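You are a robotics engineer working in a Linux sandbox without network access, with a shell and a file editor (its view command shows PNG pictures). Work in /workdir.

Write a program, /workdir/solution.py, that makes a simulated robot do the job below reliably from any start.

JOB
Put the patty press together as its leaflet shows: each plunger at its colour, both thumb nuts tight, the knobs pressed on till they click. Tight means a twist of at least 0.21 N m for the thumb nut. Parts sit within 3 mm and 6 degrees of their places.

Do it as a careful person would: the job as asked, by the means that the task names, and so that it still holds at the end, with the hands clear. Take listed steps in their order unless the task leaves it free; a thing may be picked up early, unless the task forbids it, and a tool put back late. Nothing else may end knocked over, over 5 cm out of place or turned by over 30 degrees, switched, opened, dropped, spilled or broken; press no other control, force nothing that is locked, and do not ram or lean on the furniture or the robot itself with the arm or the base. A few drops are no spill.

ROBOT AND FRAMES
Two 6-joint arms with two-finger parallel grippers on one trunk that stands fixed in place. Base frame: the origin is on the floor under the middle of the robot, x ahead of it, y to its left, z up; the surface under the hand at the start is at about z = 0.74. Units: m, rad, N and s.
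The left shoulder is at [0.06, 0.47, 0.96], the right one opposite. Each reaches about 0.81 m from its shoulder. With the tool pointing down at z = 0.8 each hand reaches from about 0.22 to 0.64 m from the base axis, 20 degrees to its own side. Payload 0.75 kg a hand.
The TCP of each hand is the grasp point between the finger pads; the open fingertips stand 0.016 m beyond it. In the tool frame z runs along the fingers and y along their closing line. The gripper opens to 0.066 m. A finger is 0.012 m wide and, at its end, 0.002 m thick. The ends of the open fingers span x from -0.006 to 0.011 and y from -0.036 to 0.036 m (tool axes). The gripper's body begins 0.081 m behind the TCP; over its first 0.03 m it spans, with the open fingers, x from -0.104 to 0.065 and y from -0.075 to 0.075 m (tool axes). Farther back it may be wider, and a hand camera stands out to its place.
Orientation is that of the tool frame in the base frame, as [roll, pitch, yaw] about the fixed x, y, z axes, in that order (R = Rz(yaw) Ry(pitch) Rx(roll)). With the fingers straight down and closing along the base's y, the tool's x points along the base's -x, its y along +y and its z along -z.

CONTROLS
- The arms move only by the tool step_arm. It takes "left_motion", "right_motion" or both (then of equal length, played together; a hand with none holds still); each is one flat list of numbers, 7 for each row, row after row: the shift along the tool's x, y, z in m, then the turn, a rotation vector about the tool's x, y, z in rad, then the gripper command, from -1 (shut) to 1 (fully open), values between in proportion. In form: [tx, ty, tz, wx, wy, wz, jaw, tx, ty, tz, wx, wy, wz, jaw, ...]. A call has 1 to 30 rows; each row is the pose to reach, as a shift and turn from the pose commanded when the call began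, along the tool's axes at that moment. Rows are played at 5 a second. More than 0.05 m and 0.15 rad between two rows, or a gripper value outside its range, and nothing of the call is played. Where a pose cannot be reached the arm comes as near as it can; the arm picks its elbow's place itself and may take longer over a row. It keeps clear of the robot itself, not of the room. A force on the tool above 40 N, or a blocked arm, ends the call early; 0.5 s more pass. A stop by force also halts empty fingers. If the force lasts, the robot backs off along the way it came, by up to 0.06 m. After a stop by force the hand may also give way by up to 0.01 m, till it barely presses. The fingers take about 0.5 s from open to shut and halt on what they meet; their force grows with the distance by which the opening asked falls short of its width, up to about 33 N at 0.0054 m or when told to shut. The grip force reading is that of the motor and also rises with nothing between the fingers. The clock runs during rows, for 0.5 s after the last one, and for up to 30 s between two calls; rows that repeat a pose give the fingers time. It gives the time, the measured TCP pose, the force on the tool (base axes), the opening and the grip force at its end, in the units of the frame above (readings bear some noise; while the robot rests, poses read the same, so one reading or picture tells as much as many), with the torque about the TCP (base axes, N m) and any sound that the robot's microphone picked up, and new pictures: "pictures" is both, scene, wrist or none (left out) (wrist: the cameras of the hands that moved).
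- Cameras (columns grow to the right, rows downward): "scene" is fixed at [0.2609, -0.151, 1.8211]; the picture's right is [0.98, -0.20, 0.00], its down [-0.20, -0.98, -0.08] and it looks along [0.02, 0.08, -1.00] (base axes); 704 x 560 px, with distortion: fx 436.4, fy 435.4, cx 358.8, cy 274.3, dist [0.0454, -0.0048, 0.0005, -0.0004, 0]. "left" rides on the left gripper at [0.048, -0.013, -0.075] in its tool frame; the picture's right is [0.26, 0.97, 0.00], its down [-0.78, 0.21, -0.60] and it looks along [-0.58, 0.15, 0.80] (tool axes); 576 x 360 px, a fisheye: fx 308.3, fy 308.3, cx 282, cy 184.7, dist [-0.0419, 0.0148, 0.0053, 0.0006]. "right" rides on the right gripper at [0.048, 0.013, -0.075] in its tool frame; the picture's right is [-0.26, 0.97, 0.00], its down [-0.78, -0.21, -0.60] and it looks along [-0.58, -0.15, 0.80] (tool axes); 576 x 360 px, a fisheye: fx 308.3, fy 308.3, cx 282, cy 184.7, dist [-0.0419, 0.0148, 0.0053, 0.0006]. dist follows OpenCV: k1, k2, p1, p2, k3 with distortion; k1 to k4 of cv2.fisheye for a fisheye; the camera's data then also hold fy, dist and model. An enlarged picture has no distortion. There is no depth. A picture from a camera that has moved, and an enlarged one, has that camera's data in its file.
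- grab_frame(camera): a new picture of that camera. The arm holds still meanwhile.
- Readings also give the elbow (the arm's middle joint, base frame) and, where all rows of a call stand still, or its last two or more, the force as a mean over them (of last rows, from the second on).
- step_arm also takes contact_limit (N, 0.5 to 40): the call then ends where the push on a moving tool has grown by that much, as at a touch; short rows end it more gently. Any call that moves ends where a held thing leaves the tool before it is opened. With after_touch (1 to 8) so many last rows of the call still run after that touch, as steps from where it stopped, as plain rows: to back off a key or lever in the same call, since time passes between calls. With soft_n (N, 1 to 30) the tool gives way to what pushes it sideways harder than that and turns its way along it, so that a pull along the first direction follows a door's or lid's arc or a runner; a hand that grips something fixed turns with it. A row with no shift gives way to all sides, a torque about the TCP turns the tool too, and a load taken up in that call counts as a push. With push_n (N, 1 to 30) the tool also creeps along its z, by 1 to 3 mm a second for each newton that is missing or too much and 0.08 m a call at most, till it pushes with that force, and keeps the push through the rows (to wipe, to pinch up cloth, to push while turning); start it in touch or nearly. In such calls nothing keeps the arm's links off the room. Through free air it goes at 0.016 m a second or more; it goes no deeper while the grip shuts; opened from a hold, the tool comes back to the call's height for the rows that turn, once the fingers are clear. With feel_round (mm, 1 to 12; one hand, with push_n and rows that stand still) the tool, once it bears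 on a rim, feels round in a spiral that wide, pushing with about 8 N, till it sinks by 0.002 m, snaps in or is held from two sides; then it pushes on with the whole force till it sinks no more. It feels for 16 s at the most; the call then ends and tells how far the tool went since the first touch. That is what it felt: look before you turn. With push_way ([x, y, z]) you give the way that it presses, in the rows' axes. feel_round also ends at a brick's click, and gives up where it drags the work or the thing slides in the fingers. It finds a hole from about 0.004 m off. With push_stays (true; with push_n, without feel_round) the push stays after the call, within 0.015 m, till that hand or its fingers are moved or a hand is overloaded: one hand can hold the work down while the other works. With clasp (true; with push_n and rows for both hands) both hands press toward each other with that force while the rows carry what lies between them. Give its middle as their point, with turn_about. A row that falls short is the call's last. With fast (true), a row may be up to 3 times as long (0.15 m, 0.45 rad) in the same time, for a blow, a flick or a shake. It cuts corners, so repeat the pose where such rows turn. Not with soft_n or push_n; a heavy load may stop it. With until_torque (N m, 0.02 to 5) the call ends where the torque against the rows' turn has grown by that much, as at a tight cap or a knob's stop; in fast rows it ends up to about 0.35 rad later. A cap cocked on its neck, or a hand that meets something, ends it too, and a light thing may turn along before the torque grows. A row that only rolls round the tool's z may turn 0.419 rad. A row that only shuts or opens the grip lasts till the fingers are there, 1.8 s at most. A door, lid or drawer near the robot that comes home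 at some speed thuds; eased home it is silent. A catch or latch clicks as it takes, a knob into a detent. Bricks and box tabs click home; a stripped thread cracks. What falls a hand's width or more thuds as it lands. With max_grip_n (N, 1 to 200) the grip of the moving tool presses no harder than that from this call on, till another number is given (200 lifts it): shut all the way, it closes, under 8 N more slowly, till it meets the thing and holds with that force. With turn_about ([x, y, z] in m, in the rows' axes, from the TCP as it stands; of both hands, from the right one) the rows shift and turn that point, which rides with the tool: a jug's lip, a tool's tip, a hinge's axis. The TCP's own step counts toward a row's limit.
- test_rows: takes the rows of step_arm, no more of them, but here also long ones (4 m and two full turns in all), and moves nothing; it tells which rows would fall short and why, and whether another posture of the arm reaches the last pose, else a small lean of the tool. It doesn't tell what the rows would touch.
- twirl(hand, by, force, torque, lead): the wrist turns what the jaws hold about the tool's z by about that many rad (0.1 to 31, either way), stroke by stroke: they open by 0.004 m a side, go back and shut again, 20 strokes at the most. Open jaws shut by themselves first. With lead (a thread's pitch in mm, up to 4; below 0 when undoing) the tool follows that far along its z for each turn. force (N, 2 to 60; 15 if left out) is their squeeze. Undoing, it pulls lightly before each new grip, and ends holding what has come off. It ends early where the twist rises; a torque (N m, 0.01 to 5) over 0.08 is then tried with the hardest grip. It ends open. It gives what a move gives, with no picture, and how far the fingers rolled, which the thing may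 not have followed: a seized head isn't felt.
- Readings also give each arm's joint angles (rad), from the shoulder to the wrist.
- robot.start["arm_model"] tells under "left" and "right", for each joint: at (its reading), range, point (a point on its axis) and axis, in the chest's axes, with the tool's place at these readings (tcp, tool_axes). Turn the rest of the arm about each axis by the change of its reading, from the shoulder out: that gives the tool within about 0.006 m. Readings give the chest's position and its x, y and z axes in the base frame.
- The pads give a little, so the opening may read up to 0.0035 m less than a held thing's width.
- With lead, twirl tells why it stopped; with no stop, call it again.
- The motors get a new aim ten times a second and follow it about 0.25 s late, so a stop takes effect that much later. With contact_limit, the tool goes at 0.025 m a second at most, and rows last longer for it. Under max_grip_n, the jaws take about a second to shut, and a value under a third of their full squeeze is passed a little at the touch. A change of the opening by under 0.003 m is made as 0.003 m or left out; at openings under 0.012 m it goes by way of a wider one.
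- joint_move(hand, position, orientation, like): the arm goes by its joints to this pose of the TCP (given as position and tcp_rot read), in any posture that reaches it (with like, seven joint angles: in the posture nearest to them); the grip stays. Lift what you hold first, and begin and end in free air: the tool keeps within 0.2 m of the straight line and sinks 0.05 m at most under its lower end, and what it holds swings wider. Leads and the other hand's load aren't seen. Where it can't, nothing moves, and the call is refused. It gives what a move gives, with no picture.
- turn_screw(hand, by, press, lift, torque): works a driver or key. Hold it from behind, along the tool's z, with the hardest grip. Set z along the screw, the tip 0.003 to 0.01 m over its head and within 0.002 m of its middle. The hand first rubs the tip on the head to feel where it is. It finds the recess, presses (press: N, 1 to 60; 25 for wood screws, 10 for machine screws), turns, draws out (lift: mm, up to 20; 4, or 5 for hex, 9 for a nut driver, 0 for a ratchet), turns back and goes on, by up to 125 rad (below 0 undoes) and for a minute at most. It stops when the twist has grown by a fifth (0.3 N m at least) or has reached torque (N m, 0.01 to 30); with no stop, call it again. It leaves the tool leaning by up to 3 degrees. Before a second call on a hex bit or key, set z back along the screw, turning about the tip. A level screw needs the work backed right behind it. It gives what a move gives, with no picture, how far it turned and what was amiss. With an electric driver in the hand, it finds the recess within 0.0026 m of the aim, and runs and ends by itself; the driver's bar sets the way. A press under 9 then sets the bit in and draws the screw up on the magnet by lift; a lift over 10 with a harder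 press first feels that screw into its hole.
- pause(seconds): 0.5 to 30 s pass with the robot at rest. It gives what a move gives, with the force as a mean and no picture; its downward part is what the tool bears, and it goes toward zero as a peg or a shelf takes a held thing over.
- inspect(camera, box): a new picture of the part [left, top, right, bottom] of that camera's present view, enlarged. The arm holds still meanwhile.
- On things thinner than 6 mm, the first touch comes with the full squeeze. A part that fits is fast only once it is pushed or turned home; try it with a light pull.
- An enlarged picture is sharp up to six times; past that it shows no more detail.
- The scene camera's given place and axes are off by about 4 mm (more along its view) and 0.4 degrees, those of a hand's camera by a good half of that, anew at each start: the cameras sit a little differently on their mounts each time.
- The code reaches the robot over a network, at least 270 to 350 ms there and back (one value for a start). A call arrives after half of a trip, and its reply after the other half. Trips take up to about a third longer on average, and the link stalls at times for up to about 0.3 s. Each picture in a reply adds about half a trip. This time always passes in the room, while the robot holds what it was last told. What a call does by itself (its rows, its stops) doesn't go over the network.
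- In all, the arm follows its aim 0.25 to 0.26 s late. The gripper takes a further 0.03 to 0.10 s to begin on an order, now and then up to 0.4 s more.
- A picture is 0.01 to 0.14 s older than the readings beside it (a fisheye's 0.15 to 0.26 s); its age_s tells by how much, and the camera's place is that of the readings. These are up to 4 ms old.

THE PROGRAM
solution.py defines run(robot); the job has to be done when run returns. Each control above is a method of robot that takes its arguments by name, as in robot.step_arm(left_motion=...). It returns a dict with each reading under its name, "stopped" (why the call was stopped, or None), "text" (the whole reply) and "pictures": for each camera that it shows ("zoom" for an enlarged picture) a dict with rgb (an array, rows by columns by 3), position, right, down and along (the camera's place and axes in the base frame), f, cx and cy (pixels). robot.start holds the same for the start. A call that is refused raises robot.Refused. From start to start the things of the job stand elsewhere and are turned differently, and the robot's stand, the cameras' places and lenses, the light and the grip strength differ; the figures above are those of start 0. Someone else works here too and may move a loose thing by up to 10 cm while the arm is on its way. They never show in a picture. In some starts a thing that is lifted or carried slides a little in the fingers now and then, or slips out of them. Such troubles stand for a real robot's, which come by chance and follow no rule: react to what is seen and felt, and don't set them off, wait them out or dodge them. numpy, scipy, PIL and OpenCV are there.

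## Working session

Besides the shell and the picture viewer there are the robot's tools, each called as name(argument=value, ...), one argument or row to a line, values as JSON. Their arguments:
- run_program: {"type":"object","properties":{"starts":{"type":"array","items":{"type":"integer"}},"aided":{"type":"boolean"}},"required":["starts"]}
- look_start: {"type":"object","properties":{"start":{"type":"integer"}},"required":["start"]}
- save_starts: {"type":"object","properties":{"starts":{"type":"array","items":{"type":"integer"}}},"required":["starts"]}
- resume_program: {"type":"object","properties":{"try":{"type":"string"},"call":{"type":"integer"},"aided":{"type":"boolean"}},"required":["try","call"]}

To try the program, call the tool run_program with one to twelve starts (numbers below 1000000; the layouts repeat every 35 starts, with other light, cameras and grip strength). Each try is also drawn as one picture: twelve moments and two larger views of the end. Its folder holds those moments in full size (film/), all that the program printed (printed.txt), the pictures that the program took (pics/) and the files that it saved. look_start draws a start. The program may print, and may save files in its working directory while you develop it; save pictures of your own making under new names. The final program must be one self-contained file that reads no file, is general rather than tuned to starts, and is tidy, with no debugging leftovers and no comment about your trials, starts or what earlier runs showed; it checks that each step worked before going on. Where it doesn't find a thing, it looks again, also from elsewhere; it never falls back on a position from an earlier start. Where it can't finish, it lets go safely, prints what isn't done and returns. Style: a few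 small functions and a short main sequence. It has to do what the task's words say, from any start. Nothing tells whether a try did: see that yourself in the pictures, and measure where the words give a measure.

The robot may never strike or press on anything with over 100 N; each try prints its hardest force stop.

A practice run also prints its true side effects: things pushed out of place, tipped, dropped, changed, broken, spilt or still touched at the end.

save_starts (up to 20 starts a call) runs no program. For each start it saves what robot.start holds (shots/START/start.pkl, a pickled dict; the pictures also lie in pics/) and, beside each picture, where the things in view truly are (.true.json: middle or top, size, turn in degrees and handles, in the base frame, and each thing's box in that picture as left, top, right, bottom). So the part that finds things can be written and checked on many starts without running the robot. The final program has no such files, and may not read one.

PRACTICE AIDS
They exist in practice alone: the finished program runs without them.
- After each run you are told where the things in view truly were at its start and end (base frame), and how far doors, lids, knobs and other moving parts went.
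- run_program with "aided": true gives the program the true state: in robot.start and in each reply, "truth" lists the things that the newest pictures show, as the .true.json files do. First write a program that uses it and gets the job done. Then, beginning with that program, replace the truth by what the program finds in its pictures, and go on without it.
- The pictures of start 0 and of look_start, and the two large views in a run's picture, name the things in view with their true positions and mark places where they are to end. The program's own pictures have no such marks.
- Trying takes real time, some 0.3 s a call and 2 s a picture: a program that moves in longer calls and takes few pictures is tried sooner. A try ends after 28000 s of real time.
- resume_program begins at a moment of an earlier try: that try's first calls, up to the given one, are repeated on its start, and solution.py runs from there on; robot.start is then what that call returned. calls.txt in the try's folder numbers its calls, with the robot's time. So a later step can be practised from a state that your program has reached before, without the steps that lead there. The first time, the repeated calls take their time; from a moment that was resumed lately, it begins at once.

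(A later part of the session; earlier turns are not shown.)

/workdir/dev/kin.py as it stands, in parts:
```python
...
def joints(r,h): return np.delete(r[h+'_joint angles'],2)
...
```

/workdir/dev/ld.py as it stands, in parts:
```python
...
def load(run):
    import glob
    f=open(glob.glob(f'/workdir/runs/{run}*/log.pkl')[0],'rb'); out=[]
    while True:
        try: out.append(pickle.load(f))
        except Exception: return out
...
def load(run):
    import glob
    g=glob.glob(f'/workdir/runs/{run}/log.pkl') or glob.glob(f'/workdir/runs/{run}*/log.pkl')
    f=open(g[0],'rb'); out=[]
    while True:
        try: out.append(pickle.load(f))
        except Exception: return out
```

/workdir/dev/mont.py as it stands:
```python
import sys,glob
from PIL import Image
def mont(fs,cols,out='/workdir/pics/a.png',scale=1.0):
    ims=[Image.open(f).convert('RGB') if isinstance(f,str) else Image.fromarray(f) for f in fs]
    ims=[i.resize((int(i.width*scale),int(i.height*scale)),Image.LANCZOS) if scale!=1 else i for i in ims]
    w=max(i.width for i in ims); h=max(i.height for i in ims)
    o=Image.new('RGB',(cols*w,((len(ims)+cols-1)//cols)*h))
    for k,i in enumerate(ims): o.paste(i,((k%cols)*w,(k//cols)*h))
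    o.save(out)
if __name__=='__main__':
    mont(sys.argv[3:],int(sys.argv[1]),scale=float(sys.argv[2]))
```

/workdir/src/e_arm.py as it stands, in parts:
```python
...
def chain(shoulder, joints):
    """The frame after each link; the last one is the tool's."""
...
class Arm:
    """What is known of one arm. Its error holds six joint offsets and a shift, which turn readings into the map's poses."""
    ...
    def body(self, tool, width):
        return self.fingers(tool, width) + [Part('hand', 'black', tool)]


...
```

```bash
cd /workdir; cat src/h_bench.py
```

```text
# ---------------------------------------------------------------- the bench: the map and both arms

# where a hand looks round from: its reach, its swing from the way to the base, its lean and its spin
OUTLOOKS = [(0.4, 0, 0.17, 0), (0.5, 0, 0.35, 0.6), (0.52, 0, 0.1, -0.6), (0.5, 0.4, 0.1, 0), (0.3, 0.6, 0, 0), (0.3, -0.2, 0, 0)]
# where to try beside a seat: along the camera's line of sight, in which it judges worst, and across it
PECKS = MM * np.array([(0, 0), (0, 0), (-1.5, 0), (1.5, 0), (0, 1.4), (0, -1.4), (-3, 0), (3, 0),
                       (-1.6, 2), (1.6, -2), (-1.6, -2), (1.6, 2)])


def centred(frame, guide):
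    """The frame, shifted level till it stands over the middle of another part's top."""
    return shifted(frame, (carry(guide.frame, guide.height * UP) - frame[:3, 3]) * (1, 1, 0))


def holds(arm, part):
    return arm.opening == 0 and abs(arm.width - GRIPS[part.kind].width + 1.5 * MM) < 4 * MM


class Bench(Body):
    def __init__(self, robot):
        super().__init__(robot)
        self.base, self.parts, self.bare = None, [], []
        self.foreign, self.foreign_cloud = np.zeros(Plan.xy.shape[:2], bool), np.zeros((0, 3))

    @property
    def things(self):
        return [self.base] + self.parts

    @property
    def loose(self):
        return [part for part in self.parts if not part.fitted]

    def cloud(self, *without):
        return np.r_[cloud_of([thing for thing in self.things if thing not in without]), self.foreign_cloud]

    def rest_pose(self, arm):
        place = np.array([0.28, np.sign(arm.shoulder[1]) * 0.6, 1.04])
        return grasp_pose(place, np.arctan2(*(place - arm.shoulder)[1::-1]), 0)

    def travel(self, arm, end, look=False):
        """Takes a hand over everything to a pose."""
        return self.play([arm], [route(arm, end, self.cloud(arm.held))], look=look)

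    def resting(self, arm):
        return self.base is None or norm(gap(arm.tool, self.rest_pose(arm))[:3]) < 0.05

    def park(self, but=()):
        """Takes the hands out of the way; a joint move there puts a stopped arm's command right again."""
        for arm in self.arms:
            if arm not in but and not self.resting(arm):
                self.travel(arm, self.rest_pose(arm))
            if arm not in but and arm.jolted:
                self.joint_move(arm, self.rest_pose(arm))

    def overview(self):
        """Enlarged pictures of the whole working area from above."""
        self.park()
        whole = View(self.robot.grab_frame(camera='scene')['pictures']['scene'])
        xs, ys = (np.linspace(low, high, count) for low, high, count in zip(*AREA, (3, 5)))
        views = []
        for x, y in product(zip(xs - 0.01, xs[1:] + 0.01), zip(ys - 0.01, ys[1:] + 0.01)):
            pixels = np.clip(whole.project(np.array(list(product(x, y, (TABLE, TABLE + 0.05))))), 0, whole.size)
            box = np.r_[pixels.min(0), pixels.max(0)].astype(int)
            if (box[2:] - box[:2]).min() > 30:
                views.append(View(self.robot.inspect(camera='scene', box=box.tolist())['pictures']['zoom'], whole.wood))
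        return Plan(views)

    def survey(self):
        """Maps the base, the loose parts, the bare table and other people's things; the hands seek what is lacking."""
        plan = self.overview()
        self.base = self.base or find_base(plan)
        if self.base is None:
            raise Missed('the base is not in sight')
        self.parts = [part for part in self.parts if part.fitted or settle(plan.views, part, self.things).quality > 0.5]
        log('survey kept', len(self.parts))  # dev
        self.parts += find_parts(plan, self.things, self.foreign)
        self.bare = plan.xy[::12, ::12][band_mean(plan.likeness('wood', 0), 0, 45)[::12, ::12] > 0.85]
        log('survey', len(self.parts), self.base.place, [(str(p), tilt_of(p.frame) / DEG, p.place * 1e3) for p in self.loose if tilt_of(p.frame) > .1 or p.place[2] > TABLE + .005])  # dev
        note('map', self.things)  # dev
        for arm, outlook in product(self.arms, OUTLOOKS):
            if len(self.parts) < ALL_PARTS and (sight := self.look_round(arm, *outlook)).found:
                self.parts += find_parts(Plan([sight.view]), self.things + sight.hiders(), self.foreign)
                log('search', len(self.parts))  # dev
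        if len(self.parts) == ALL_PARTS or not self.foreign.any():
            self.foreign = find_foreign(plan, self.things)
            self.foreign_cloud = foreign_cloud(self.foreign)

    def look(self, arm, reply):
        """Takes in a hand's picture: how it holds its part, and where it truly is."""
        sight = Sight(arm, reply['pictures'][arm.side])
        if arm.held is None:
            sight.find_mount()
        elif not holds(arm, arm.held):
            raise Missed(f'the {arm.held} is not in the hand')
        else:
            sight.find_grip()
        sight.found = sight.locate(self.things, arm.seen_at is None) or sight.locate(self.things, True)
        note('sight', sight, self.things)  # dev
        return sight

    def look_round(self, arm, reach, swing, lean, spin):
        heading = np.arctan2(*(self.base.place - arm.shoulder)[1::-1]) + swing * np.sign(arm.shoulder[1])
        place = np.r_[arm.shoulder[:2] + reach * turn(UP * heading)[:2, 0], TABLE + 0.19]
        self.park(but=[arm])
        return self.look(arm, self.travel(arm, grasp_pose(place, heading + spin, lean), look=True))

    def find_feet(self):
        """Lets each arm learn its errors from a few looks at the base."""
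        for arm in self.arms:
            for outlook in OUTLOOKS[:3] if arm.seen_at is None else ():
                self.look_round(arm, *outlook)

    def approach(self, part, team):
        """Finds a part again with each hand's camera and brings the open fingers round it."""
        def tools(clear=None):
            ends = [part.frame @ inv(grip) for grip in grips]
            return ends if clear is None else [arm.drawn_in(backed(end, way_out(part, part.frame, end) + clear))
                                               for arm, end in zip(arms, ends)]

        def find(arm, reply):
            if self.look(arm, reply).refit(part, self.things) < 0.4:
                raise Missed(f'the {part} is not where it was')
        arms, grips = [hold.arm for hold in team], [inv(hold.tool) @ part.frame for hold in team]
        self.park(but=arms)
        for index, arm in enumerate(arms):
            arm.opening, arm.aim = GRIPS[part.kind].opening, tools()[index]
            find(arm, self.travel(arm, tools(4 * MM + HOVER)[index], look=True))
        reply = self.move(arms, tools(4 * MM), look=True)
        for arm in arms:
            find(arm, reply)
        self.align(arms, tools(3 * MM), 1.2 * MM)
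        self.play(arms, line_paths(arms, tools(), 4 * MM))
        if any(norm(gap(arm.tool, end)[:3]) > 5 * MM for arm, end in zip(arms, tools())):
            raise Missed(f'the fingers met something beside the {part}')
        self.align(arms, tools(), 1.2 * MM)

    def pinch(self, arms, part):
        self.set_jaws(arms, 0.0)
        log('closed', [arm.width * 1e3 for arm in arms])  # dev
        if not all(holds(arm, part) for arm in arms):
            raise Missed(f'the fingers missed the {part}')

    def grasp(self, arms, part):
        self.pinch(arms, part)
        part.origin = part.frame
        for arm in arms:
            arm.held, arm.grip = part, inv(arm.tool) @ part.frame

    def over(self, arms, goal, height):
        """The poses of the tools that hold the part this high over its goal."""
        return [arm.drawn_in(shifted(goal @ inv(arm.grip), height * UP)) for arm in arms]

    def height_over(self, arms, goal):
        return max((arm.tool @ arm.grip - goal)[2, 3] for arm in arms)

    def bring(self, arms, goal, height):
        """Lifts the held part and takes it to a height over its goal; gives the last reply."""
        self.move(arms, [shifted(arm.tool, 20 * MM * UP) for arm in arms])
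        ends = self.over(arms, goal, height)
        if len(arms) == 1:
            return self.travel(arms[0], ends[0], look=True)
        self.move(arms, [shifted(arm.tool, max(0, (end - arm.tool)[2, 3]) * UP) for arm, end in zip(arms, ends)])
        self.move(arms, [shifted(end, (arm.tool - end)[2, 3] * UP) for arm, end in zip(arms, ends)])
        return self.move(arms, ends, look=True)

    def lower(self, arms, goal, rim):
        """Lowers the held part in steps, short ones at the rim; gives the height that is left where it stays behind."""
        aims = [aim for aim in np.r_[rim - 3 * MM, np.arange(rim - 7 * MM, 0, -12 * MM)] if aim > 1.5 * MM]
        for aim in aims + [-1.5 * MM]:
            self.play(arms, line_paths(arms, self.over(arms, goal, aim), 3 * MM))
            left = self.height_over(arms, goal)
            log('lower', aim * 1e3, [gap(goal, arm.tool @ arm.grip)[:3] * 1e3 for arm in arms])  # dev
            if left - aim > 4 * MM:
                break
        return left

    def insert(self, arms, goal, entry, guided, guide=None):
        """Lowers the held part onto its goal, trying beside it where it stays higher than guided; gives its frame."""
        left, reply = entry, self.bring(arms, goal, entry + HOVER)
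        for along, across in PECKS:
            sights = [self.look(arm, reply) for arm in arms]
            if guide:
                sights[0].refit(guide, self.things)
                goal = centred(goal, guide)
            reply = self.move(arms, self.over(arms, goal, left + 7 * MM), look=True)
            for arm in arms:
                self.look(arm, reply)
            closing = arms[0].tool[:3, 1]
            aim = shifted(goal, along * np.cross(UP, closing) + across * closing)
            for arm, end in zip(arms, self.over(arms, goal, 0)):
                arm.aim = end
            self.align(arms, self.over(arms, aim, left + 4 * MM))
            note('aligned', self)  # dev
            left = self.lower(arms, aim, left)
            if left < guided:
                return shifted(aim, left * UP)
            reply = self.move(arms, [shifted(arm.tool, 12 * MM * UP) for arm in arms], look=True)
        raise Missed(f'the {arms[0].held} does not go on')

    def let_go(self, arms, part):
        """Opens the fingers and backs them off the part; gives the last reply."""
        self.set_jaws(arms, GRIPS[part.kind].opening)
        for arm in arms:
            arm.held, arm.load = None, 0.0
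        return self.move(arms, [backed(arm.tool, way_out(part, part.frame, arm.tool) + 14 * MM) for arm in arms], look=True)

    def put_back(self, arms, part):
        self.move(arms, [shifted(arm.tool, 30 * MM * UP) for arm in arms])
        self.bring(arms, part.origin, HOVER)
        self.lower(arms, part.origin, 12 * MM)
        part.frame = part.origin

    def clear_hands(self):
        """Puts back what the hands still hold and lifts them off the work; they shun their last aims from now on."""
        arms = [arm for arm in self.arms if arm.held and holds(arm, arm.held)]
        if arms:
            with suppress(Missed):
                self.put_back(arms, arms[0].held)
        for arm in self.arms:
            if not self.resting(arm):
                arm.shunned += [arm.aim] * (arm.aim is not None)
                arm.held, arm.load, arm.aim = None, 0.0, None
                self.set_jaws([arm], min(WIDEST, max(arm.width + 10 * MM, arm.opening)))
                self.move([arm], [backed(arm.tool, 40 * MM)])
```

```bash
cd /workdir; cat src/i_job.py; cat dev/build.sh dev/rec.py dev/resume.sh dev/e11.py
```

```text
# ---------------------------------------------------------------- the job

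# kind: the heights (mm over the table) of its foot when it is home, meets its first guide and is safely guided
SEATS = {'disc': (14, 22, 17.5), 'ring': (14, 29, 22), 'plunger': (29, 56, 46), 'spacer': (14, 97, 70), 'bar': (69, 133, 75),
         'nut': (81, 97, 92), 'knob': (123, 133, 129)}
PLACES = {'spacer': POSTS, 'bar': (0,), 'nut': POSTS}
GUIDES = {'ring': 'disc', 'plunger': 'ring', 'knob': 'plunger'}
PITCH, TIGHT, CLICK, AWKWARD = 1.25 * MM, 0.25, 'snap', 10
Leg = namedtuple('Leg', 'cost part team seated')
NO_LEG = Leg(np.inf, None, [], False)


def fitted_at(bench, kind, frame):
    return next((part for part in bench.parts
                 if part.fitted and part.kind == kind and norm(gap(part.frame, frame)[:2]) < 0.02), None)


def seat_of(bench, kind, y):
    """Where a part's foot belongs."""
    seat = bench.base.frame @ pose((0, y * MM, SEATS[kind][0] * MM))
    guide = fitted_at(bench, GUIDES.get(kind), seat)
    return centred(seat, guide) if guide else seat


def free_spots(bench, part, *arms):
    """Places on bare table to set a part down at, the handiest for these arms first."""
    def distance(spot):
        return max(norm(spot - arm.shoulder[:2]) for arm in arms)
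    cloud, spots = bench.cloud(part)[:, :2], []
    for spot in sorted(bench.bare, key=lambda spot: distance(spot) + 0.5 * norm(spot - bench.base.place[:2])):
        if norm(cloud - spot, axis=1).min() > 0.05 and all(norm(spot - other) > 0.05 for other in spots):
            spots.append(spot)
    return [np.r_[spot, TABLE] for spot in spots if distance(spot) < 0.72][:20]


def nearest_arm(bench, place):
    return min(bench.arms, key=lambda arm: norm(place - arm.shoulder))


def cheapest(legs):
    return min(legs, key=lambda leg: leg.cost, default=NO_LEG)


def seating_leg(bench, part, seat, cloud):
    """The next leg of an upright part's way: straight to its seat, or else to a spot from where that is easier."""
    home, entry, _ = np.array(SEATS[part.kind]) * MM
    starts = {arm: Stances(arm, part, part.frame, cloud) for arm in bench.arms}
    ends = {arm: (Strokes if part.kind == 'nut' else Stances)(arm, part, seat, cloud, entry - home + 8 * MM) for arm in bench.arms}
    holds = [best_hold(starts[arm], ends[arm]) for arm in bench.arms]
    if part.kind == 'bar':
        return Leg(max(hold.cost for hold in holds), part, holds, True)
    legs = [Leg(hold.cost, part, [hold], True) for hold in holds]
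    for first, second in product(bench.arms, repeat=2):
        toll = 2 + 4 * part.moves
        if best_hold(starts[first], starts[first]).cost / 2 + best_hold(ends[second], ends[second]).cost / 2 + toll < cheapest(legs).cost - 1:
            for spot in free_spots(bench, part, first, second):
                hold = best_hold(starts[first], Stances(first, part, pose(spot), cloud))
                if hold.cost + toll < cheapest(legs).cost:
                    onward = best_hold(Stances(second, part, pose(spot), cloud), ends[second])
                    legs.append(Leg(hold.cost + toll + onward.cost, part, [hold], False))
    return cheapest(legs)


def righting_leg(bench, part, cloud):
    """The next leg of a fallen part's way, a quarter turn at a time, to standing upright on a free spot."""
    legs = []
    for arm in bench.arms:
        start = Stances(arm, part, part.frame, cloud)
        for spot in free_spots(bench, part, arm)[:6] if best_hold(start, start).arm else ():
            rests = [(0, Stances(arm, part, pose(spot), cloud))]
            for tilt in RESTS[part.kind]:
                trials = [part.resting(tilt, yaw, spot) for yaw in HEADINGS[::3 if tilt < 180 else 36]]
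                stances = [Stances(arm, part, trial.frame, cloud) for trial in trials if clearance([trial], cloud) > 10 * MM]
                rests += [(min(best_hold(stance, rest).cost + cost + 4 for cost, rest in rests), stance) for stance in stances]
            holds = [(cost, best_hold(start, rest)) for cost, rest in rests if cost < cheapest(legs).cost]
            legs += [Leg(hold.cost + cost, part, [hold], False) for cost, hold in holds]
    return cheapest(legs)


def best_leg(bench, part, seat, cloud):
    return seating_leg(bench, part, seat, cloud) if tilt_of(part.frame) < 0.5 else righting_leg(bench, part, cloud)


def aside_leg(bench, part):
    """A leg that takes a part to a free spot within easy reach."""
    legs, cloud = [], bench.cloud(part)
    for arm in bench.arms:
        start = Stances(arm, part, part.frame, cloud)
        spots = [spot for spot in free_spots(bench, part, arm) if norm(spot - part.place) > 0.08]
        for spot in spots if best_hold(start, start).arm else ():
            hold = best_hold(start, Stances(arm, part, pose(spot), cloud))
            legs.append(Leg(hold.cost, part, [hold], False))
    return cheapest(legs)


def clearing_leg(bench, part, seat):
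    """A leg that takes a neighbour, which bars the way to a part, somewhere else."""
    legs = []
    for other in sorted(bench.loose, key=lambda other: norm(other.place - part.place))[1:5]:
        if other.kind != 'bar' and other.moves < 2 and norm(other.place - part.place) < 0.2:
            leg = aside_leg(bench, other)
            legs.append(leg._replace(cost=leg.cost + 3 + best_leg(bench, part, seat, bench.cloud(part, other)).cost))
    return cheapest(legs)


def pairings(bench, kind):
    """The empty seats of a kind with the loose parts that suit them; fallen parts come first, then the hardest."""
    seats = {y: seat_of(bench, kind, y) for y in PLACES.get(kind, PEGS)}
    seats = {y: seat for y, seat in seats.items() if not fitted_at(bench, kind, seat)}

    def strain(part, y):
        if part.tone in COLOURS and part.tone != bench.base.labels[PEGS.index(y)]:
            return np.inf
        return min(max(norm(spot - arm.shoulder) for spot in (part.place, seats[y][:3, 3])) for arm in bench.arms) ** 6
    options = [list(zip(parts, seats)) for parts in permutations([part for part in bench.loose if part.kind == kind], len(seats))]
    options = [pairs for pairs in options if sum(strain(*pair) for pair in pairs) < np.inf]
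    if not options:
        raise Missed(f'a {kind} is missing')
    pairs = min(options, key=lambda pairs: sum(strain(*pair) for pair in pairs))
    return [(part, seats[y]) for part, y in sorted(pairs, key=lambda pair: -strain(*pair) - tilt_of(pair[0].frame) - 50 * pair[0].place[2])]


def cut_off(bench, kind):
    """The loose parts that would be much harder to pick up after a step of the leaflet than before it."""
    def effort(part, cloud):
        return min(best_hold(*[Stances(arm, part, part.frame, cloud)] * 2).cost for arm in bench.arms)
    before = bench.cloud(*bench.loose)
    after = np.r_[before, cloud_of([Part(kind, None, seat_of(bench, kind, y)) for y in PLACES.get(kind, PEGS)])]
    near = [part for part in bench.loose if part.kind not in (kind, 'bar') and not part.moves and overlap(part, bench.base, 0.14)]
    return [part for part in near if effort(part, after) > max(AWKWARD, effort(part, before) + 3)]


def options(bench, kind, pairs):
    """Legs that would serve a step, the most wanted first."""
    yield from (aside_leg(bench, part) for part in cut_off(bench, kind))
    yield from (best_leg(bench, part, seat, bench.cloud(part)) for part, seat in pairs)
    yield from (clearing_leg(bench, part, seat) for part, seat in pairs)


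def next_leg(bench, kind):
    """What to carry next in a step of the leaflet, and how; None once all its seats are filled."""
    pairs, legs = pairings(bench, kind), []
    if not pairs:
        return None
    for leg in options(bench, kind, pairs):
        legs.append(leg)
        if leg.cost < AWKWARD + 15 * (not leg.seated):
            break
    leg = cheapest(legs)
    if leg.cost == np.inf:
        raise Failed(f'no way was found to bring a {kind} to its place')
    log('plan', str(leg.part), leg.cost, [(hold.arm.side, np.arccos(-hold.tool[2, 2]) / DEG, np.arccos(-hold.end[2, 2]) / DEG, hold.arm.joints_for(hold.tool)[[2, 5]], hold.arm.joints_for(hold.end)[[2, 5]]) for hold in leg.team], 'relay' * (not leg.seated))  # dev
    return leg


def carry_out(bench, leg):
    """Takes a part along one leg of its way, and checks that it ends there."""
    part, arms = leg.part, [hold.arm for hold in leg.team]
    goal = leg.team[0].end @ inv(leg.team[0].tool) @ part.frame
    home, entry, guided = np.array(SEATS[part.kind] if leg.seated else (0, 0, 5)) * MM
    bench.approach(part, leg.team)
    bench.grasp(arms, part)
    bench.heard, part.moves = '', part.moves + 1
    try:
        reached = bench.insert(arms, goal, entry - home, guided - home, fitted_at(bench, GUIDES.get(part.kind), goal))
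    finally:
        part.frame = goal
    note('state', bench)  # dev
    part.frame, part.fitted = reached if part.kind == 'nut' else shifted(reached, (goal - reached)[2, 3] * UP), leg.seated
    part.fast = CLICK in bench.heard
    reply = bench.let_go(arms, part)
    quality = max([bench.look(arm, reply).refit(part, bench.things) for arm in arms])
    log('placed', str(part), gap(goal, reached)[:3] * 1e3, quality, truth_of(part.kind, goal))  # dev
    if quality < 0.3:
        part.fitted = part.fast
        raise Missed(f'the {part} is not where it was put')


def stance_at(bench, part, kind, frame, rise):
    """The best hand and pose to work on a part at a frame."""
    cloud = bench.cloud(part)
    stances = [kind(arm, part, frame, cloud, rise) for arm in bench.arms]
    hold, stance = min(((best_hold(stance, stance), stance) for stance in stances), key=lambda pair: pair[0].cost)
    if hold.arm is None:
        raise Failed(f'the {part} is out of reach')
    return hold, stance


def stroke(bench, arm, nut, start, span):
    """Grips the nut at a pose and turns it by span at most; gives the angle, and whether its twist ended the turn."""
    bench.pinch([arm], nut)
    try:
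        bench.play([arm], line_paths([arm], [screwed(start, nut.frame, span)], 10 * MM, 0.12), until_torque=TIGHT)
        angle, tight = span, False
    except Twisted:
        angle, tight = -gap(start, arm.tool)[5], True
    log('stroke', angle / DEG, tight, arm.torque, arm.width * 1e3, gap(screwed(start, nut.frame, angle), arm.tool)[:3] * 1e3, truth_of('nut', nut.frame))  # dev
    bench.set_jaws([arm], GRIPS['nut'].opening)
    return angle, tight


def tighten(bench, nut):
    """Runs a nut down its post till its twist stops the hand. It is fast once a fresh grip is soon stopped too."""
    seat = pose([*nut.place[:2], TABLE + SEATS['nut'][0] * MM], nut.frame[:3, :3])
    hold, strokes = stance_at(bench, nut, Strokes, seat, 9 * MM)
    arm, grip = hold.arm, inv(hold.tool) @ seat
    span = best_stroke([strokes.cost(screwed(hold.tool, seat, angle)) for angle in HEADINGS[:14]])[1]
    log('tighten', arm.side, -np.arcsin(hold.tool[2, 0]) / DEG, span / DEG, hold.cost)  # dev
    bench.approach(nut, [hold._replace(tool=nut.frame @ inv(grip))])
    turned, tight = 0.0, False
    while not tight and turned < 8 * 2 * np.pi:
        if turned:
            bench.play([arm], line_paths([arm], [nut.frame @ inv(grip)], 10 * MM, 0.12))
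            bench.align([arm], [nut.frame @ inv(grip)], 1.2 * MM)
        angle, tight = stroke(bench, arm, nut, nut.frame @ inv(grip), span)
        turned += angle
        nut.frame = shifted(nut.frame, -min((nut.frame - seat)[2, 3], angle * PITCH / (2 * np.pi)) * UP)
    bench.let_go([arm], nut)
    bench.park()
    nut.fast = not tight or (turned < 45 * DEG and (nut.frame - seat)[2, 3] < 3 * MM)
    if not tight:
        print('A nut was run down, but did not feel tight.')


def press_on(bench, knob):
    """Grips a knob that rests on its plunger and presses it down, ever harder till it clicks."""
    hold, _ = stance_at(bench, knob, Stances, knob.frame, 5 * MM)
    arm = hold.arm
    bench.approach(knob, [hold])
    bench.pinch([arm], knob)
    bench.heard, still = '', [arm.joints] * 2
    try:
        for force in range(4, 37, 4):
            if CLICK not in bench.heard:
                bench.play([arm], [still], [-force * UP] * 2)
                log('press', force, gap(arm.tool_at(still[0]), arm.tool)[:3] * 1e3, arm.width * 1e3, truth_of('knob', knob.frame))  # dev
    finally:
        knob.fast = CLICK in bench.heard
    bench.play([arm], [still])
    bench.let_go([arm], knob)
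    if not knob.fast:
        raise Missed(f'the {knob} did not click')


def go_on(bench, kind):
    """Does the next thing in a step of the leaflet; tells whether there was one."""
    fasten = {'nut': tighten, 'knob': press_on}.get(kind)
    slack = [part for part in bench.parts if fasten and part.kind == kind and part.fitted and not part.fast]
    note('state', bench)  # dev
    if slack:
        fasten(bench, slack[0])
    elif leg := next_leg(bench, kind):
        carry_out(bench, leg)
        if not leg.seated:
            bench.survey()
    return bool(slack or leg)


def fit_all(bench, kind):
    """Does one step of the leaflet, and starts it afresh from what is then seen whenever something goes amiss."""
    for attempt in range(7):
        try:
            if attempt:
                bench.clear_hands()
            bench.survey()
            bench.find_feet()
            if not all(go_on(bench, kind) for _ in range(16)):
                return
        except Missed as trouble:
            print(f'Looking again: {trouble}.')
            log('MISSED', trouble)  # dev
            note('state', bench)  # dev
            if sum('missing' in l for l in open('log.txt')) > 1: raise Failed('dev: missing twice')  # dev
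    raise Failed(f'not every {kind} could be fitted')


def run(robot):
    robot = Rec(robot)  # dev
    bench, steps = Bench(robot), list(SEATS)
    try:
        while steps:
            fit_all(bench, steps[0])
            steps.pop(0)
        print('The patty press is put together.')
    except Failed as trouble:
        print(f'Stopped, as {trouble}. Not done: {", ".join(steps)}.')
        with suppress(Missed):
            bench.clear_hands()
    with suppress(Missed):
        bench.park()
#!/bin/bash
# build.sh dev|final [extra file]
cd /workdir
if [ "$1" = final ]; then
python - <<'PY'
import glob,re
s='\n\n'.join(open(f).read().strip('\n')+'\n' for f in sorted(glob.glob('/workdir/src/[a-y]_*.py')))
s=''.join(l for l in s.splitlines(True) if not l.rstrip().endswith('# dev'))
open('/workdir/solution.py','w').write(s)
PY
else cat src/[a-y]_*.py dev/rec.py $2 > solution.py; fi
python -c "exec(open('/workdir/solution.py').read())"
# ---- dev recorder ----
import pickle as _pk
import numpy as np
DEBUG = False
_REC = []
class Rec:
    def __init__(s, robot):
        s._r=robot; s.Refused=robot.Refused; s.start=robot.start; s._f=open('log.pkl','wb'); s.n=0; _REC[:]=[s]; s.last=robot.start
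        s._dump('start',{},robot.start)
    def _dump(s,name,kw,r):
        _pk.dump((s.n,name,kw,r),s._f); s._f.flush(); s.n+=1
    def note(s,name,**kw):
        _pk.dump((s.n-1,'note:'+name,kw,None),s._f); s._f.flush()
    def __getattr__(s,name):
        def call(**kw):
            try: r=getattr(s._r,name)(**kw)
            except s.Refused as e:
                print('REFUSED',name,e); raise
            s._dump(name,kw,r); s.last=r; s.truth=r.get("truth") or getattr(s,"truth",[]); return r
        return call
def _fmt(x):
    if isinstance(x,str): return x
    if isinstance(x,(int,np.integer)): return str(x)
    if isinstance(x,(float,np.floating)): return f'{x:.2f}'
    if isinstance(x,(list,tuple,np.ndarray)): return '['+' '.join(_fmt(y) for y in x)+']'
    return str(x)
def log(*a): print(_REC[0].n-1 if _REC else '',*[_fmt(x) for x in a],flush=True,file=open('log.txt','a'))
def _things(ts): return [(t.kind,t.tone,t.frame.copy(),t.labels,t.fitted) for t in ts]
def note(name,*a):
    if not _REC: return
    if name=='map': _REC[0].note(name,things=_things(a[0]))
    elif name=='sight':
        s,ts=a; arm=s.arm; f=s.hiders()
        _REC[0].note(name,side=arm.side,cam=s.view.frame.copy(),tool=arm.tool,things=_things(ts),fingers=_things(f),held=ts.index(arm.held) if arm.held else None,wood=s.picture.wood,error=arm.error.copy(),doubt=arm.doubt.copy(),grip=arm.grip,lens=list(arm.lens_shifts))
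    elif name in('state','aligned'): _REC[0].note(name,state=_state(a[0]))
    else: _REC[0].note(name,args=a)
def _state(b):
    ts=b.things
    if b.base is None: return None
    return dict(things=_things(ts),more=[dict(fast=t.fast,moves=t.moves,origin=t.origin) for t in ts],bare=b.bare,foreign=np.packbits(b.foreign),arms=[{**a.__dict__,'held':ts.index(a.held) if a.held else None} for a in b.arms])
def restore(robot,st):
    b=Bench.__new__(Bench); b.robot=robot; b.heard=''; ts=[]
    for k,t,f,l,fit in st['things']: p=Part(k,t,f,l); p.fitted=fit; ts.append(p)
    for p,m in zip(ts,st.get('more',[])): p.__dict__.update(m)
    b.base,b.parts,b.bare=ts[0],ts[1:],st['bare']; b.arms=[]
    sh=Plan.xy.shape[:2]; b.foreign=np.unpackbits(st['foreign'])[:sh[0]*sh[1]].reshape(sh)>0 if 'foreign' in st else np.zeros(sh,bool); b.foreign_cloud=foreign_cloud(b.foreign)
    for d in st['arms']:
        a=Arm.__new__(Arm); a.__dict__.update(d); a.held=None if d['held'] is None else ts[d['held']]; b.arms.append(a); [a.__dict__.setdefault(*x) for x in (("jolted",False),("aim",None),("shunned",[]))]
    return b
def truth_of(kind,frame):
    T=[t for t in getattr(_REC[0],'truth',[]) if (kind in t['name'] and ('knob' in t['name'])==(kind=='knob'))]
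    if not T: return ''
    t=min(T,key=lambda t:norm(np.array(t['centre'])-frame[:3,3]))
    return f"true {t['centre']} tilt {t['tilt']} yaw {t['yaw']}"
#!/bin/bash
# resume.sh RUN CALL extra.py : dev build with the state noted at that call embedded
cd /workdir/dev
python - "$1" "$2" > /tmp/state.py <<'PY'
import sys,pickle,base64
from ld import load
S=[kw['state'] for n,name,kw,r in load(sys.argv[1]) if name in('note:state','note:aligned') and n==int(sys.argv[2])]
print("import base64\nSTATE=_pk.loads(base64.b64decode(%r))"%base64.b64encode(pickle.dumps(S[-1])))
PY
cd ..; dev/build.sh dev "/tmp/state.py $3"
def topple_leg(b,part,tilt):
    legs=[]; cloud=b.cloud(part)
    for arm in b.arms:
        start=Stances(arm,part,part.frame,cloud)
        for spot in free_spots(b,part,arm)[:5] if best_hold(start,start).arm else ():
            for yaw in HEADINGS[::3 if tilt<180 else 36]:
                t=part.resting(tilt,yaw,spot)
                if clearance([t],cloud)>.01:
                    h=best_hold(start,Stances(arm,part,t.frame,cloud)); legs.append(Leg(h.cost,part,[h],False))
    return cheapest(legs)
def true_near(kind,p):
    return truth_of(kind,pose(carry(p.frame,p.height/2*UP)))
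def redetect(b,part):
    b.parts.remove(part); note('expect',_things([part])); old=list(b.parts); b.survey()
    new=[p for p in b.parts if p not in old and (p.kind,p.tone)==(part.kind,part.tone)]
    log('EXPECT',str(part),tilt_of(part.frame)/DEG,part.place*1e3,part.frame[:3,2],true_near(part.kind,part))
    for p in new: log('   FOUND',tilt_of(p.frame)/DEG,p.place*1e3,p.frame[:3,2])
    if new: return new[0]
    b.parts.append(part); return part
def run(robot):
    robot=Rec(robot); b=Bench(robot); b.survey()
    seed=int(abs(b.base.place[1])*1e4); arm=b.arms[1]
    if HANDS:
        whole=View(robot.grab_frame(camera='scene')['pictures']['scene'])
        for roll in (0,90,-90,150):
            t=grasp_pose(np.array([.56,-.25,1.17]),.45,85*DEG)@pose(axes=turn(UP*roll*DEG)); b.joint_move(arm,t); b.set_jaws([arm],.066 if roll else .03)
            px=np.clip(whole.project(carry(t,box_shape((-110,110),(-110,110),(-290,30)))),0,whole.size)
            robot.inspect(camera='scene',box=np.r_[px.min(0),px.max(0)].astype(int).tolist()); note('hand',arm.reading,arm.width)
        b.joint_move(arm,b.rest_pose(arm))
    b.find_feet()
    for kind in KINDS:
        try:
            part=min((p for p in b.loose if p.kind==kind),key=lambda p:norm(p.place-nearest_arm(b,p.place).shoulder))
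            for tilt in RESTS[kind][-2:]:
                leg=topple_leg(b,part,tilt)
                log('TOPPLE',kind,tilt,leg.cost,[(h.arm.side,np.arccos(-h.tool[2,2])/DEG,np.arccos(-h.end[2,2])/DEG) for h in leg.team])
                if leg.cost==np.inf: break
                carry_out(b,leg); part=redetect(b,part)
            for _ in range(4):
                if tilt_of(part.frame)<.5: break
                leg=righting_leg(b,part,b.cloud(part))
                log('RIGHT',kind,leg.cost,[(h.arm.side,np.arccos(-h.tool[2,2])/DEG,np.arccos(-h.end[2,2])/DEG) for h in leg.team])
                if leg.cost==np.inf: break
                carry_out(b,leg); part=redetect(b,part)
        except Missed as e:
            log('MISSED',e); b.clear_hands(); b.survey()
    b.park()
HANDS=True; KINDS=['disc','ring','plunger','spacer','nut','knob']
```

```bash
cd /workdir; grep -h "TEXT" runs/020_start6/log.txt runs/020_start13/log.txt | cut -c1-420 | awk '{ $1=""; print }' | sed 's/[0-9.]\+/N/g' | sort | uniq -c | sort -rn | head -20; echo; grep -h "TEXT" runs/020_start6/log.txt | grep -i "reach" | head -8 | cut -c1-600; grep -l "out of reach" runs/*/log.txt
```

```text
      8  TEXT [stops so far: N, the hardest at N N]
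      1  TEXT [stops so far: N, the hardest at N N stopped in row N (left hand): the force on the tool passed its limit at N N (the readings are from after the stop); the commanded pose is now the measured one]
```

View /workdir/start0/pics/000_scene.png

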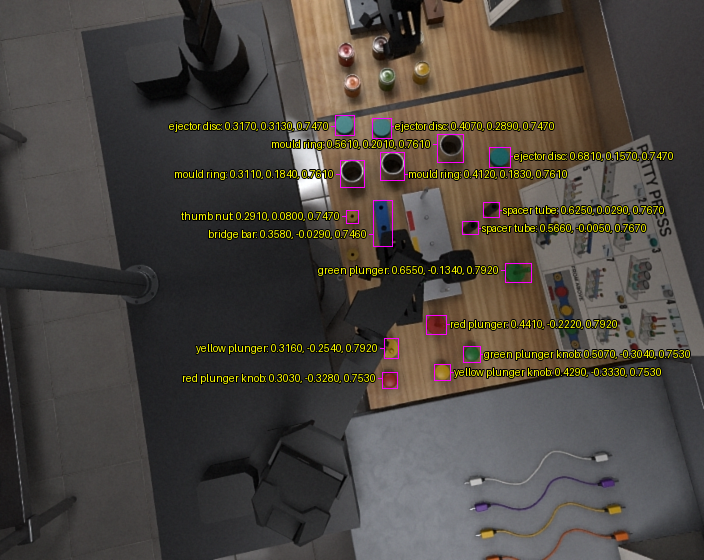

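```bash
cd /workdir/dev; cat ld.py; python - <<'E'
from ld import load
import re
for run in ('020_start6','020_start13'):
    L=load(run); k=0
    for n,name,kw,r in L:
        if r and 'text' in r and ('reach' in r['text'] or 'short' in r['text']):
            k+=1
            if k<5 or k%8==0: print(run,n,name,[l for l in r['text'].splitlines() if 'reach' in l or 'short' in l], [x for x in r if not x.startswith(('left','right'))])
    print(run,k)
E
```

```text
import pickle,sys,numpy as np
np.set_printoptions(suppress=True,linewidth=200,precision=4)
def load(run):
    import glob
    f=open(glob.glob(f'/workdir/runs/{run}*/log.pkl')[0],'rb'); out=[]
    while True:
        try: out.append(pickle.load(f))
        except Exception: return out
DATA=['006_start1']+['007_start%d'%k for k in (2,3,4,5,7,8,11,12)]
def load(run):
    import glob
    g=glob.glob(f'/workdir/runs/{run}/log.pkl') or glob.glob(f'/workdir/runs/{run}*/log.pkl')
    f=open(g[0],'rb'); out=[]
    while True:
        try: out.append(pickle.load(f))
        except Exception: return out
020_start6 118 step_arm ["left hand out of reach, approached as far as the arm can: row 9 (row 9: the arm would meet the robot's body; short by 0.001 m and 0.122 rad)"] ['stopped', 'text', 'time', 'chest position', 'chest axes', 'truth', 'pictures']
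020_start6 119 step_arm ["left hand out of reach, approached as far as the arm can: row 1 (row 1: the arm would meet the robot's body; short by 0.002 m and 0.122 rad)"] ['stopped', 'text', 'time', 'chest position', 'chest axes', 'truth', 'pictures']
020_start6 120 step_arm ["left hand out of reach, approached as far as the arm can: row 1 (row 1: the arm would meet the robot's body; short by 0.004 m and 0.14 rad)"] ['stopped', 'text', 'time', 'chest position', 'chest axes', 'truth', 'pictures']
020_start6 121 step_arm ["left hand out of reach, approached as far as the arm can: row 6 (row 6: the arm would meet the robot's body; short by 0.004 m and 0.105 rad)"] ['stopped', 'text', 'time', 'chest position', 'chest axes', 'truth', 'pictures']
020_start6 125 step_arm ["left hand out of reach, approached as far as the arm can: row 2 (row 2: the arm would meet the robot's body; short by 0.003 m and 0.087 rad)"] ['stopped', 'text', 'time', 'chest position', 'chest axes', 'truth', 'pictures']
020_start6 133 step_arm ["left hand out of reach, approached as far as the arm can: row 1 (row 1: the arm would meet the robot's body; short by 0.002 m and 0.052 rad)"] ['stopped', 'text', 'time', 'chest position', 'chest axes', 'truth', 'pictures']
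020_start6 236 step_arm ["left hand out of reach, approached as far as the arm can: row 2 (row 2: the arm would meet the robot's body; short by 0.016 m and 0.07 rad)"] ['stopped', 'text', 'time', 'chest position', 'chest axes', 'truth', 'pictures']
020_start6 26
020_start13 139 step_arm ["left hand out of reach, approached as far as the arm can: row 5 (row 5: the arm would meet the robot's body; short by 0.01 m and 0.0 rad)"] ['stopped', 'text', 'time', 'chest position', 'chest axes', 'truth', 'pictures']
020_start13 152 step_arm ["right hand out of reach, approached as far as the arm can: row 14 (row 14: the arm would meet the robot's body; short by 0.005 m and 0.0 rad)"] ['stopped', 'text', 'time', 'chest position', 'chest axes', 'truth', 'pictures']
020_start13 153 step_arm ["right hand out of reach, approached as far as the arm can: row 2 (row 2: the arm would meet the robot's body; short by 0.003 m and 0.0 rad)"] ['stopped', 'text', 'time', 'chest position', 'chest axes', 'truth', 'pictures']
020_start13 157 step_arm ["right hand out of reach, approached as far as the arm can: row 3 (row 3: the arm would meet the robot's body; short by 0.005 m and 0.0 rad)"] ['stopped', 'text', 'time', 'chest position', 'chest axes', 'truth', 'pictures']
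020_start13 6
```

```bash
cd /workdir/dev; cat lib.py | head -40; python - <<'E'
from ld import load
from lib import *
import re
for run in ('020_start6','020_start13'):
    L=load(run); k=0
    for n,name,kw,r in L:
        if r and 'text' in r and ('out of reach' in r['text']):
            l=[l for l in r['text'].splitlines() if 'reach' in l][0]; side=l.split()[0]
            a=Arm(side,r); ch=chain(a.shoulder,a.joints)
            c=np.concatenate([p.corners for p in a.body(a.reading,a.width)]); lo=c[np.argsort(c[:,2])[:1]]
            print(run,n,side,'tcp',a.reading[:3,3].round(3),'z',a.reading[:3,2].round(2),'x',a.reading[:3,0].round(2),'wrist',ch[2][:3,3].round(3),'j',a.joints.round(2),re.findall('short by.*',l)[0][:40])
E
python - <<'E'
import pickle
s=pickle.load(open('/workdir/shots/0/start.pkl','rb'))
print(s.keys()); print(s['arm_model']['left'])
E
```

```text
import glob
DEBUG=False
for _f in sorted(glob.glob('/workdir/src/[a-y]_*.py')): exec(compile(open(_f).read(),_f,'exec'))
from ld import load,DATA
from mont import mont
def draw(view,parts,things,scale=1,motion=np.eye(4),reach=2):
    img=cv2.resize(view.lens['rgb'],None,fx=scale,fy=scale,interpolation=cv2.INTER_CUBIC).copy()
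    e=Edges(view,parts,things)
    if len(e.points):
        px,_=e.in_picture(view,motion); f,n,s=e.search(view,motion,reach)
        for p,q,w in zip(px,f,s):
            c=(0,255,0) if w>.5 and norm(p-q)<1.5 else (255,0,255)
            cv2.circle(img,tuple(int(round(((x+.5)*scale-.5)*16)) for x in p),14,c,-1,cv2.LINE_AA,4)
    return img
def survey_of(L):
    V=[View(r['pictures']['zoom']) for n,name,kw,r in L if name=='inspect' and kw['camera']=='scene'][:5]
    plan=Plan(V,(.2,-.5),(.8,.6)); s,base=find_base(V,plan)
    return V,base,find_loose(V,plan,[base]),s
def wrist_pics(L,h=None):
    out=[];last=None
    for n,name,kw,r in L:
        if r is None: continue
        if 'left_position' in r: last=r
        for c,p in r.get('pictures',{}).items():
            cam=kw['camera'] if c=='zoom' else c
            if cam!='scene' and (h is None or cam==h): out.append((cam,p,last,n))
    return out
def log(*a): pass
def note(*a): pass
def truth_of(*a): return ''
def scatter(P,xl,yl,title='',size=560,lines=()):
    im=np.full((size,size,3),255,np.uint8); f=lambda x,y:(int((x-xl[0])/(xl[1]-xl[0])*size),int(size-(y-yl[0])/(yl[1]-yl[0])*size))
    for lim,ax in((xl,0),(yl,1)):
        st=10**np.floor(np.log10((lim[1]-lim[0])/3)); st*=5 if (lim[1]-lim[0])/st>16 else 1
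        for v in np.arange(np.ceil(lim[0]/st)*st,lim[1],st):
            a,b=(f(v,yl[0]),f(v,yl[1])) if ax==0 else (f(xl[0],v),f(xl[1],v))
            cv2.line(im,a,b,(120,)*3 if abs(v)<1e-9 else (220,)*3,1); cv2.putText(im,'%g'%round(v,6),(a[0]+2,a[1]-3),0,.4,(0,0,0),1)
    for a,b in lines: cv2.line(im,f(*a),f(*b),(0,0,0),1)
    for p in P:
        k=int(p[2]) if len(p)>2 else 0; c=cv2.cvtColor(np.uint8([[[k*47%180,255,140+k*53%100]]]),cv2.COLOR_HSV2RGB)[0,0]
020_start6 118 left tcp [0.263 0.562 0.855] z [ 0.4   0.77 -0.49] x [-0.71  0.6   0.36] wrist [0.183 0.408 0.953] j [-0.47  0.13  2.88  1.51  1.06 -0.98] short by 0.001 m and 0.122 rad)
020_start6 119 left tcp [0.263 0.562 0.855] z [ 0.4   0.77 -0.49] x [-0.71  0.6   0.37] wrist [0.183 0.408 0.953] j [-0.46  0.13  2.88  1.51  1.06 -0.98] short by 0.002 m and 0.122 rad)
020_start6 120 left tcp [0.263 0.562 0.855] z [ 0.4   0.77 -0.49] x [-0.71  0.6   0.36] wrist [0.184 0.408 0.953] j [-0.46  0.12  2.88  1.5   1.06 -0.98] short by 0.004 m and 0.14 rad)
020_start6 121 left tcp [0.259 0.566 0.845] z [ 0.4   0.77 -0.49] x [-0.87  0.49  0.07] wrist [0.18  0.412 0.943] j [-0.45  0.2   2.89  1.57  1.06 -1.43] short by 0.004 m and 0.105 rad)
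020_start6 122 left tcp [0.26  0.564 0.844] z [ 0.4   0.77 -0.49] x [-0.83  0.53  0.15] wrist [0.18  0.41  0.943] j [-0.47  0.2   2.89  1.55  1.06 -1.33] short by 0.006 m and 0.157 rad)
020_start6 123 left tcp [0.261 0.564 0.843] z [ 0.4   0.77 -0.49] x [-0.86  0.51  0.1 ] wrist [0.18  0.409 0.941] j [-0.47  0.21  2.88  1.56  1.06 -1.41] short by 0.003 m and 0.07 rad)
020_start6 124 left tcp [0.261 0.562 0.842] z [ 0.4   0.77 -0.49] x [-0.83  0.54  0.16] wrist [0.181 0.408 0.941] j [-0.47  0.22  2.88  1.55  1.06 -1.33] short by 0.006 m and 0.175 rad)
020_start6 125 left tcp [0.261 0.562 0.84 ] z [ 0.4   0.77 -0.49] x [-0.85  0.52  0.12] wrist [0.181 0.408 0.938] j [-0.47  0.23  2.88  1.56  1.05 -1.4 ] short by 0.003 m and 0.087 rad)
020_start6 126 left tcp [0.261 0.562 0.84 ] z [ 0.4   0.77 -0.49] x [-0.83  0.53  0.16] wrist [0.181 0.408 0.939] j [-0.48  0.23  2.88  1.56  1.05 -1.35] short by 0.003 m and 0.07 rad)
020_start6 127 left tcp [0.26  0.562 0.839] z [ 0.4   0.77 -0.49] x [-0.85  0.52  0.13] wrist [0.181 0.408 0.938] j [-0.48  0.24  2.88  1.55  1.06 -1.39] short by 0.004 m and 0.122 rad)
020_start6 128 left tcp [0.261 0.561 0.84 ] z [ 0.4   0.77 -0.49] x [-0.83  0.53  0.16] wrist [0.181 0.406 0.937] j [-0.49  0.24  2.88  1.55  1.06 -1.36] short by 0.003 m and 0.087 rad)
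020_start6 129 left tcp [0.26  0.561 0.838] z [ 0.4   0.78 -0.49] x [-0.84  0.52  0.14] wrist [0.181 0.406 0.936] j [-0.49  0.25  2.88  1.55  1.06 -1.4 ] short by 0.003 m and 0.105 rad)
020_start6 130 left tcp [0.261 0.559 0.838] z [ 0.4   0.77 -0.49] x [-0.83  0.53  0.17] wrist [0.181 0.405 0.936] j [-0.49  0.25  2.87  1.55  1.05 -1.36] short by 0.003 m and 0.07 rad)
020_start6 131 left tcp [0.261 0.559 0.837] z [ 0.4   0.77 -0.49] x [-0.84  0.53  0.15] wrist [0.181 0.405 0.936] j [-0.49  0.25  2.87  1.55  1.05 -1.38] short by 0.004 m and 0.105 rad)
020_start6 132 left tcp [0.261 0.559 0.837] z [ 0.4   0.77 -0.49] x [-0.83  0.53  0.16] wrist [0.181 0.405 0.935] j [-0.49  0.25  2.87  1.54  1.06 -1.37] short by 0.003 m and 0.105 rad)
020_start6 133 left tcp [0.262 0.559 0.837] z [ 0.4   0.77 -0.49] x [-0.83  0.53  0.15] wrist [0.181 0.405 0.935] j [-0.49  0.25  2.87  1.55  1.06 -1.38] short by 0.002 m and 0.052 rad)
020_start6 134 left tcp [0.262 0.558 0.837] z [ 0.4   0.77 -0.49] x [-0.83  0.54  0.17] wrist [0.182 0.404 0.935] j [-0.5   0.26  2.87  1.54  1.06 -1.35] short by 0.004 m and 0.105 rad)
020_start6 135 left tcp [0.262 0.558 0.837] z [ 0.4   0.77 -0.49] x [-0.83  0.54  0.17] wrist [0.182 0.404 0.935] j [-0.5   0.26  2.87  1.54  1.06 -1.35] short by 0.011 m and 0.017 rad)
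020_start6 136 left tcp [0.262 0.558 0.837] z [ 0.4   0.77 -0.49] x [-0.82  0.54  0.18] wrist [0.182 0.404 0.935] j [-0.5   0.26  2.87  1.54  1.06 -1.35] short by 0.001 m and 0.14 rad)
020_start6 144 left tcp [0.263 0.56  0.834] z [ 0.42  0.77 -0.48] x [-0.56 -0.19 -0.8 ] wrist [0.178 0.407 0.93 ] j [-0.49  0.3   2.88  1.61  1.07 -2.77] short by 0.0 m and 0.07 rad)
020_start6 204 left tcp [0.264 0.555 0.829] z [ 0.42  0.75 -0.51] x [-0.62 -0.17 -0.76] wrist [0.179 0.405 0.93 ] j [-0.5   0.29  2.88  1.6   1.04 -2.69] short by 0.004 m and 0.017 rad)
020_start6 232 left tcp [0.263 0.351 0.8  ] z [ 0.03  0.67 -0.74] x [0.54 0.61 0.58] wrist [0.257 0.216 0.947] j [-0.91  0.42  2.22  0.49  1.16  0.88] short by 0.016 m and 0.087 rad)
020_start6 233 left tcp [0.263 0.35  0.8  ] z [ 0.03  0.67 -0.74] x [0.54 0.61 0.58] wrist [0.257 0.216 0.947] j [-0.91  0.42  2.22  0.49  1.16  0.88] short by 0.027 m and 0.122 rad)
020_start6 236 left tcp [0.266 0.332 0.788] z [ 0.05  0.63 -0.78] x [0.54 0.64 0.55] wrist [0.256 0.207 0.944] j [-0.93  0.44  2.19  0.48  1.1   0.88] short by 0.016 m and 0.07 rad)
020_start6 237 left tcp [0.266 0.332 0.789] z [ 0.05  0.63 -0.78] x [0.54 0.64 0.55] wrist [0.256 0.206 0.944] j [-0.93  0.44  2.19  0.48  1.11  0.88] short by 0.032 m and 0.105 rad)
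020_start6 248 left tcp [0.24  0.301 0.804] z [ 0.05  0.6  -0.8 ] x [0.28 0.76 0.59] wrist [0.23  0.181 0.963] j [-1.04  0.4   2.16  0.39  1.17  0.57] short by 0.025 m and 0.122 rad)
020_start13 139 left tcp [0.329 0.281 0.816] z [ 0.61  0.38 -0.7 ] x [0.62 0.33 0.72] wrist [0.208 0.205 0.955] j [-1.06  0.36  2.29  1.1   0.93  0.68] short by 0.01 m and 0.0 rad)
020_start13 152 right tcp [ 0.27  -0.088  0.818] z [ 0.6  -0.66 -0.45] x [-0.27  0.36 -0.89] wrist [0.15  0.044 0.907] j [ 1.4   0.96  1.25 -0.8   1.75  2.49] short by 0.005 m and 0.0 rad)
020_start13 153 right tcp [ 0.27  -0.09   0.814] z [ 0.6  -0.66 -0.45] x [-0.27  0.36 -0.89] wrist [0.149 0.042 0.903] j [ 1.4   0.96  1.26 -0.8   1.74  2.49] short by 0.003 m and 0.0 rad)
020_start13 157 right tcp [ 0.27  -0.099  0.812] z [ 0.58 -0.68 -0.45] x [-0.27  0.36 -0.89] wrist [0.154 0.037 0.901] j [ 1.39  0.95  1.28 -0.78  1.74  2.5 ] short by 0.005 m and 0.0 rad)
020_start13 159 right tcp [ 0.286 -0.116  0.802] z [ 0.58 -0.68 -0.45] x [-0.27  0.37 -0.89] wrist [0.171 0.02  0.893] j [ 1.35  0.93  1.36 -0.8   1.67  2.53] short by 0.003 m and 0.017 rad)
020_start13 195 left tcp [0.263 0.3   0.809] z [ 0.58  0.46 -0.67] x [-0.6  -0.32 -0.74] wrist [0.146 0.208 0.943] j [-1.25  0.36  2.39  0.95  1.02 -2.58] short by 0.01 m and 0.035 rad)
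dict_keys(['stopped', 'text', 'time', 'left_position', 'left_tcp_rot', 'left_wrist_force', 'left_wrist_torque', 'left_width', 'left_grasp_force', 'left_joint angles', 'left_elbow', 'right_position', 'right_tcp_rot', 'right_wrist_force', 'right_wrist_torque', 'right_width', 'right_grasp_force', 'right_joint angles', 'right_elbow', 'chest position', 'chest axes', 'pictures', 'arm_model'])
{'at': [0.39357, 0.08919, 0.0, 1.48528, -0.0007, 1.58755, 0.39252], 'range': [[-3.05433, 3.05433], [-1.81514, 1.22173], [0.0, 0.0], [0.03491, 3.10669], [-3.05433, 3.05433], [-1.8326, 2.19911], [-3.05433, 3.05433]], 'point': [[0.06, 0.47, -0.048], [0.06, 0.47, 0.0], [0.06, 0.47, 0.0], [0.1394, 0.437, 0.2935], [0.3242, 0.3603, 0.2928], [0.4165, 0.322, 0.2924], [0.4146, 0.3229, 0.1877]], 'axis': [[0.0, 0.0, -1.0], [0.3835, 0.9236, 0.0], [0.0, 0.0, 0.0], [0.3835, 0.9236, 0.0], [-0.9236, 0.3835, 0.0037], [0.3835, 0.9236, 0.0008], [0.0186, -0.0085, 0.9998]], 'slides': [False, False, False, False, False, False, False], 'tcp': [0.4129, 0.3237, 0.0927], 'tool_axes': [[-0.9998, 0.0002, 0.0178], [0.0003, 1.0, 0.0085], [-0.0178, 0.0085, -0.9998]]}
```

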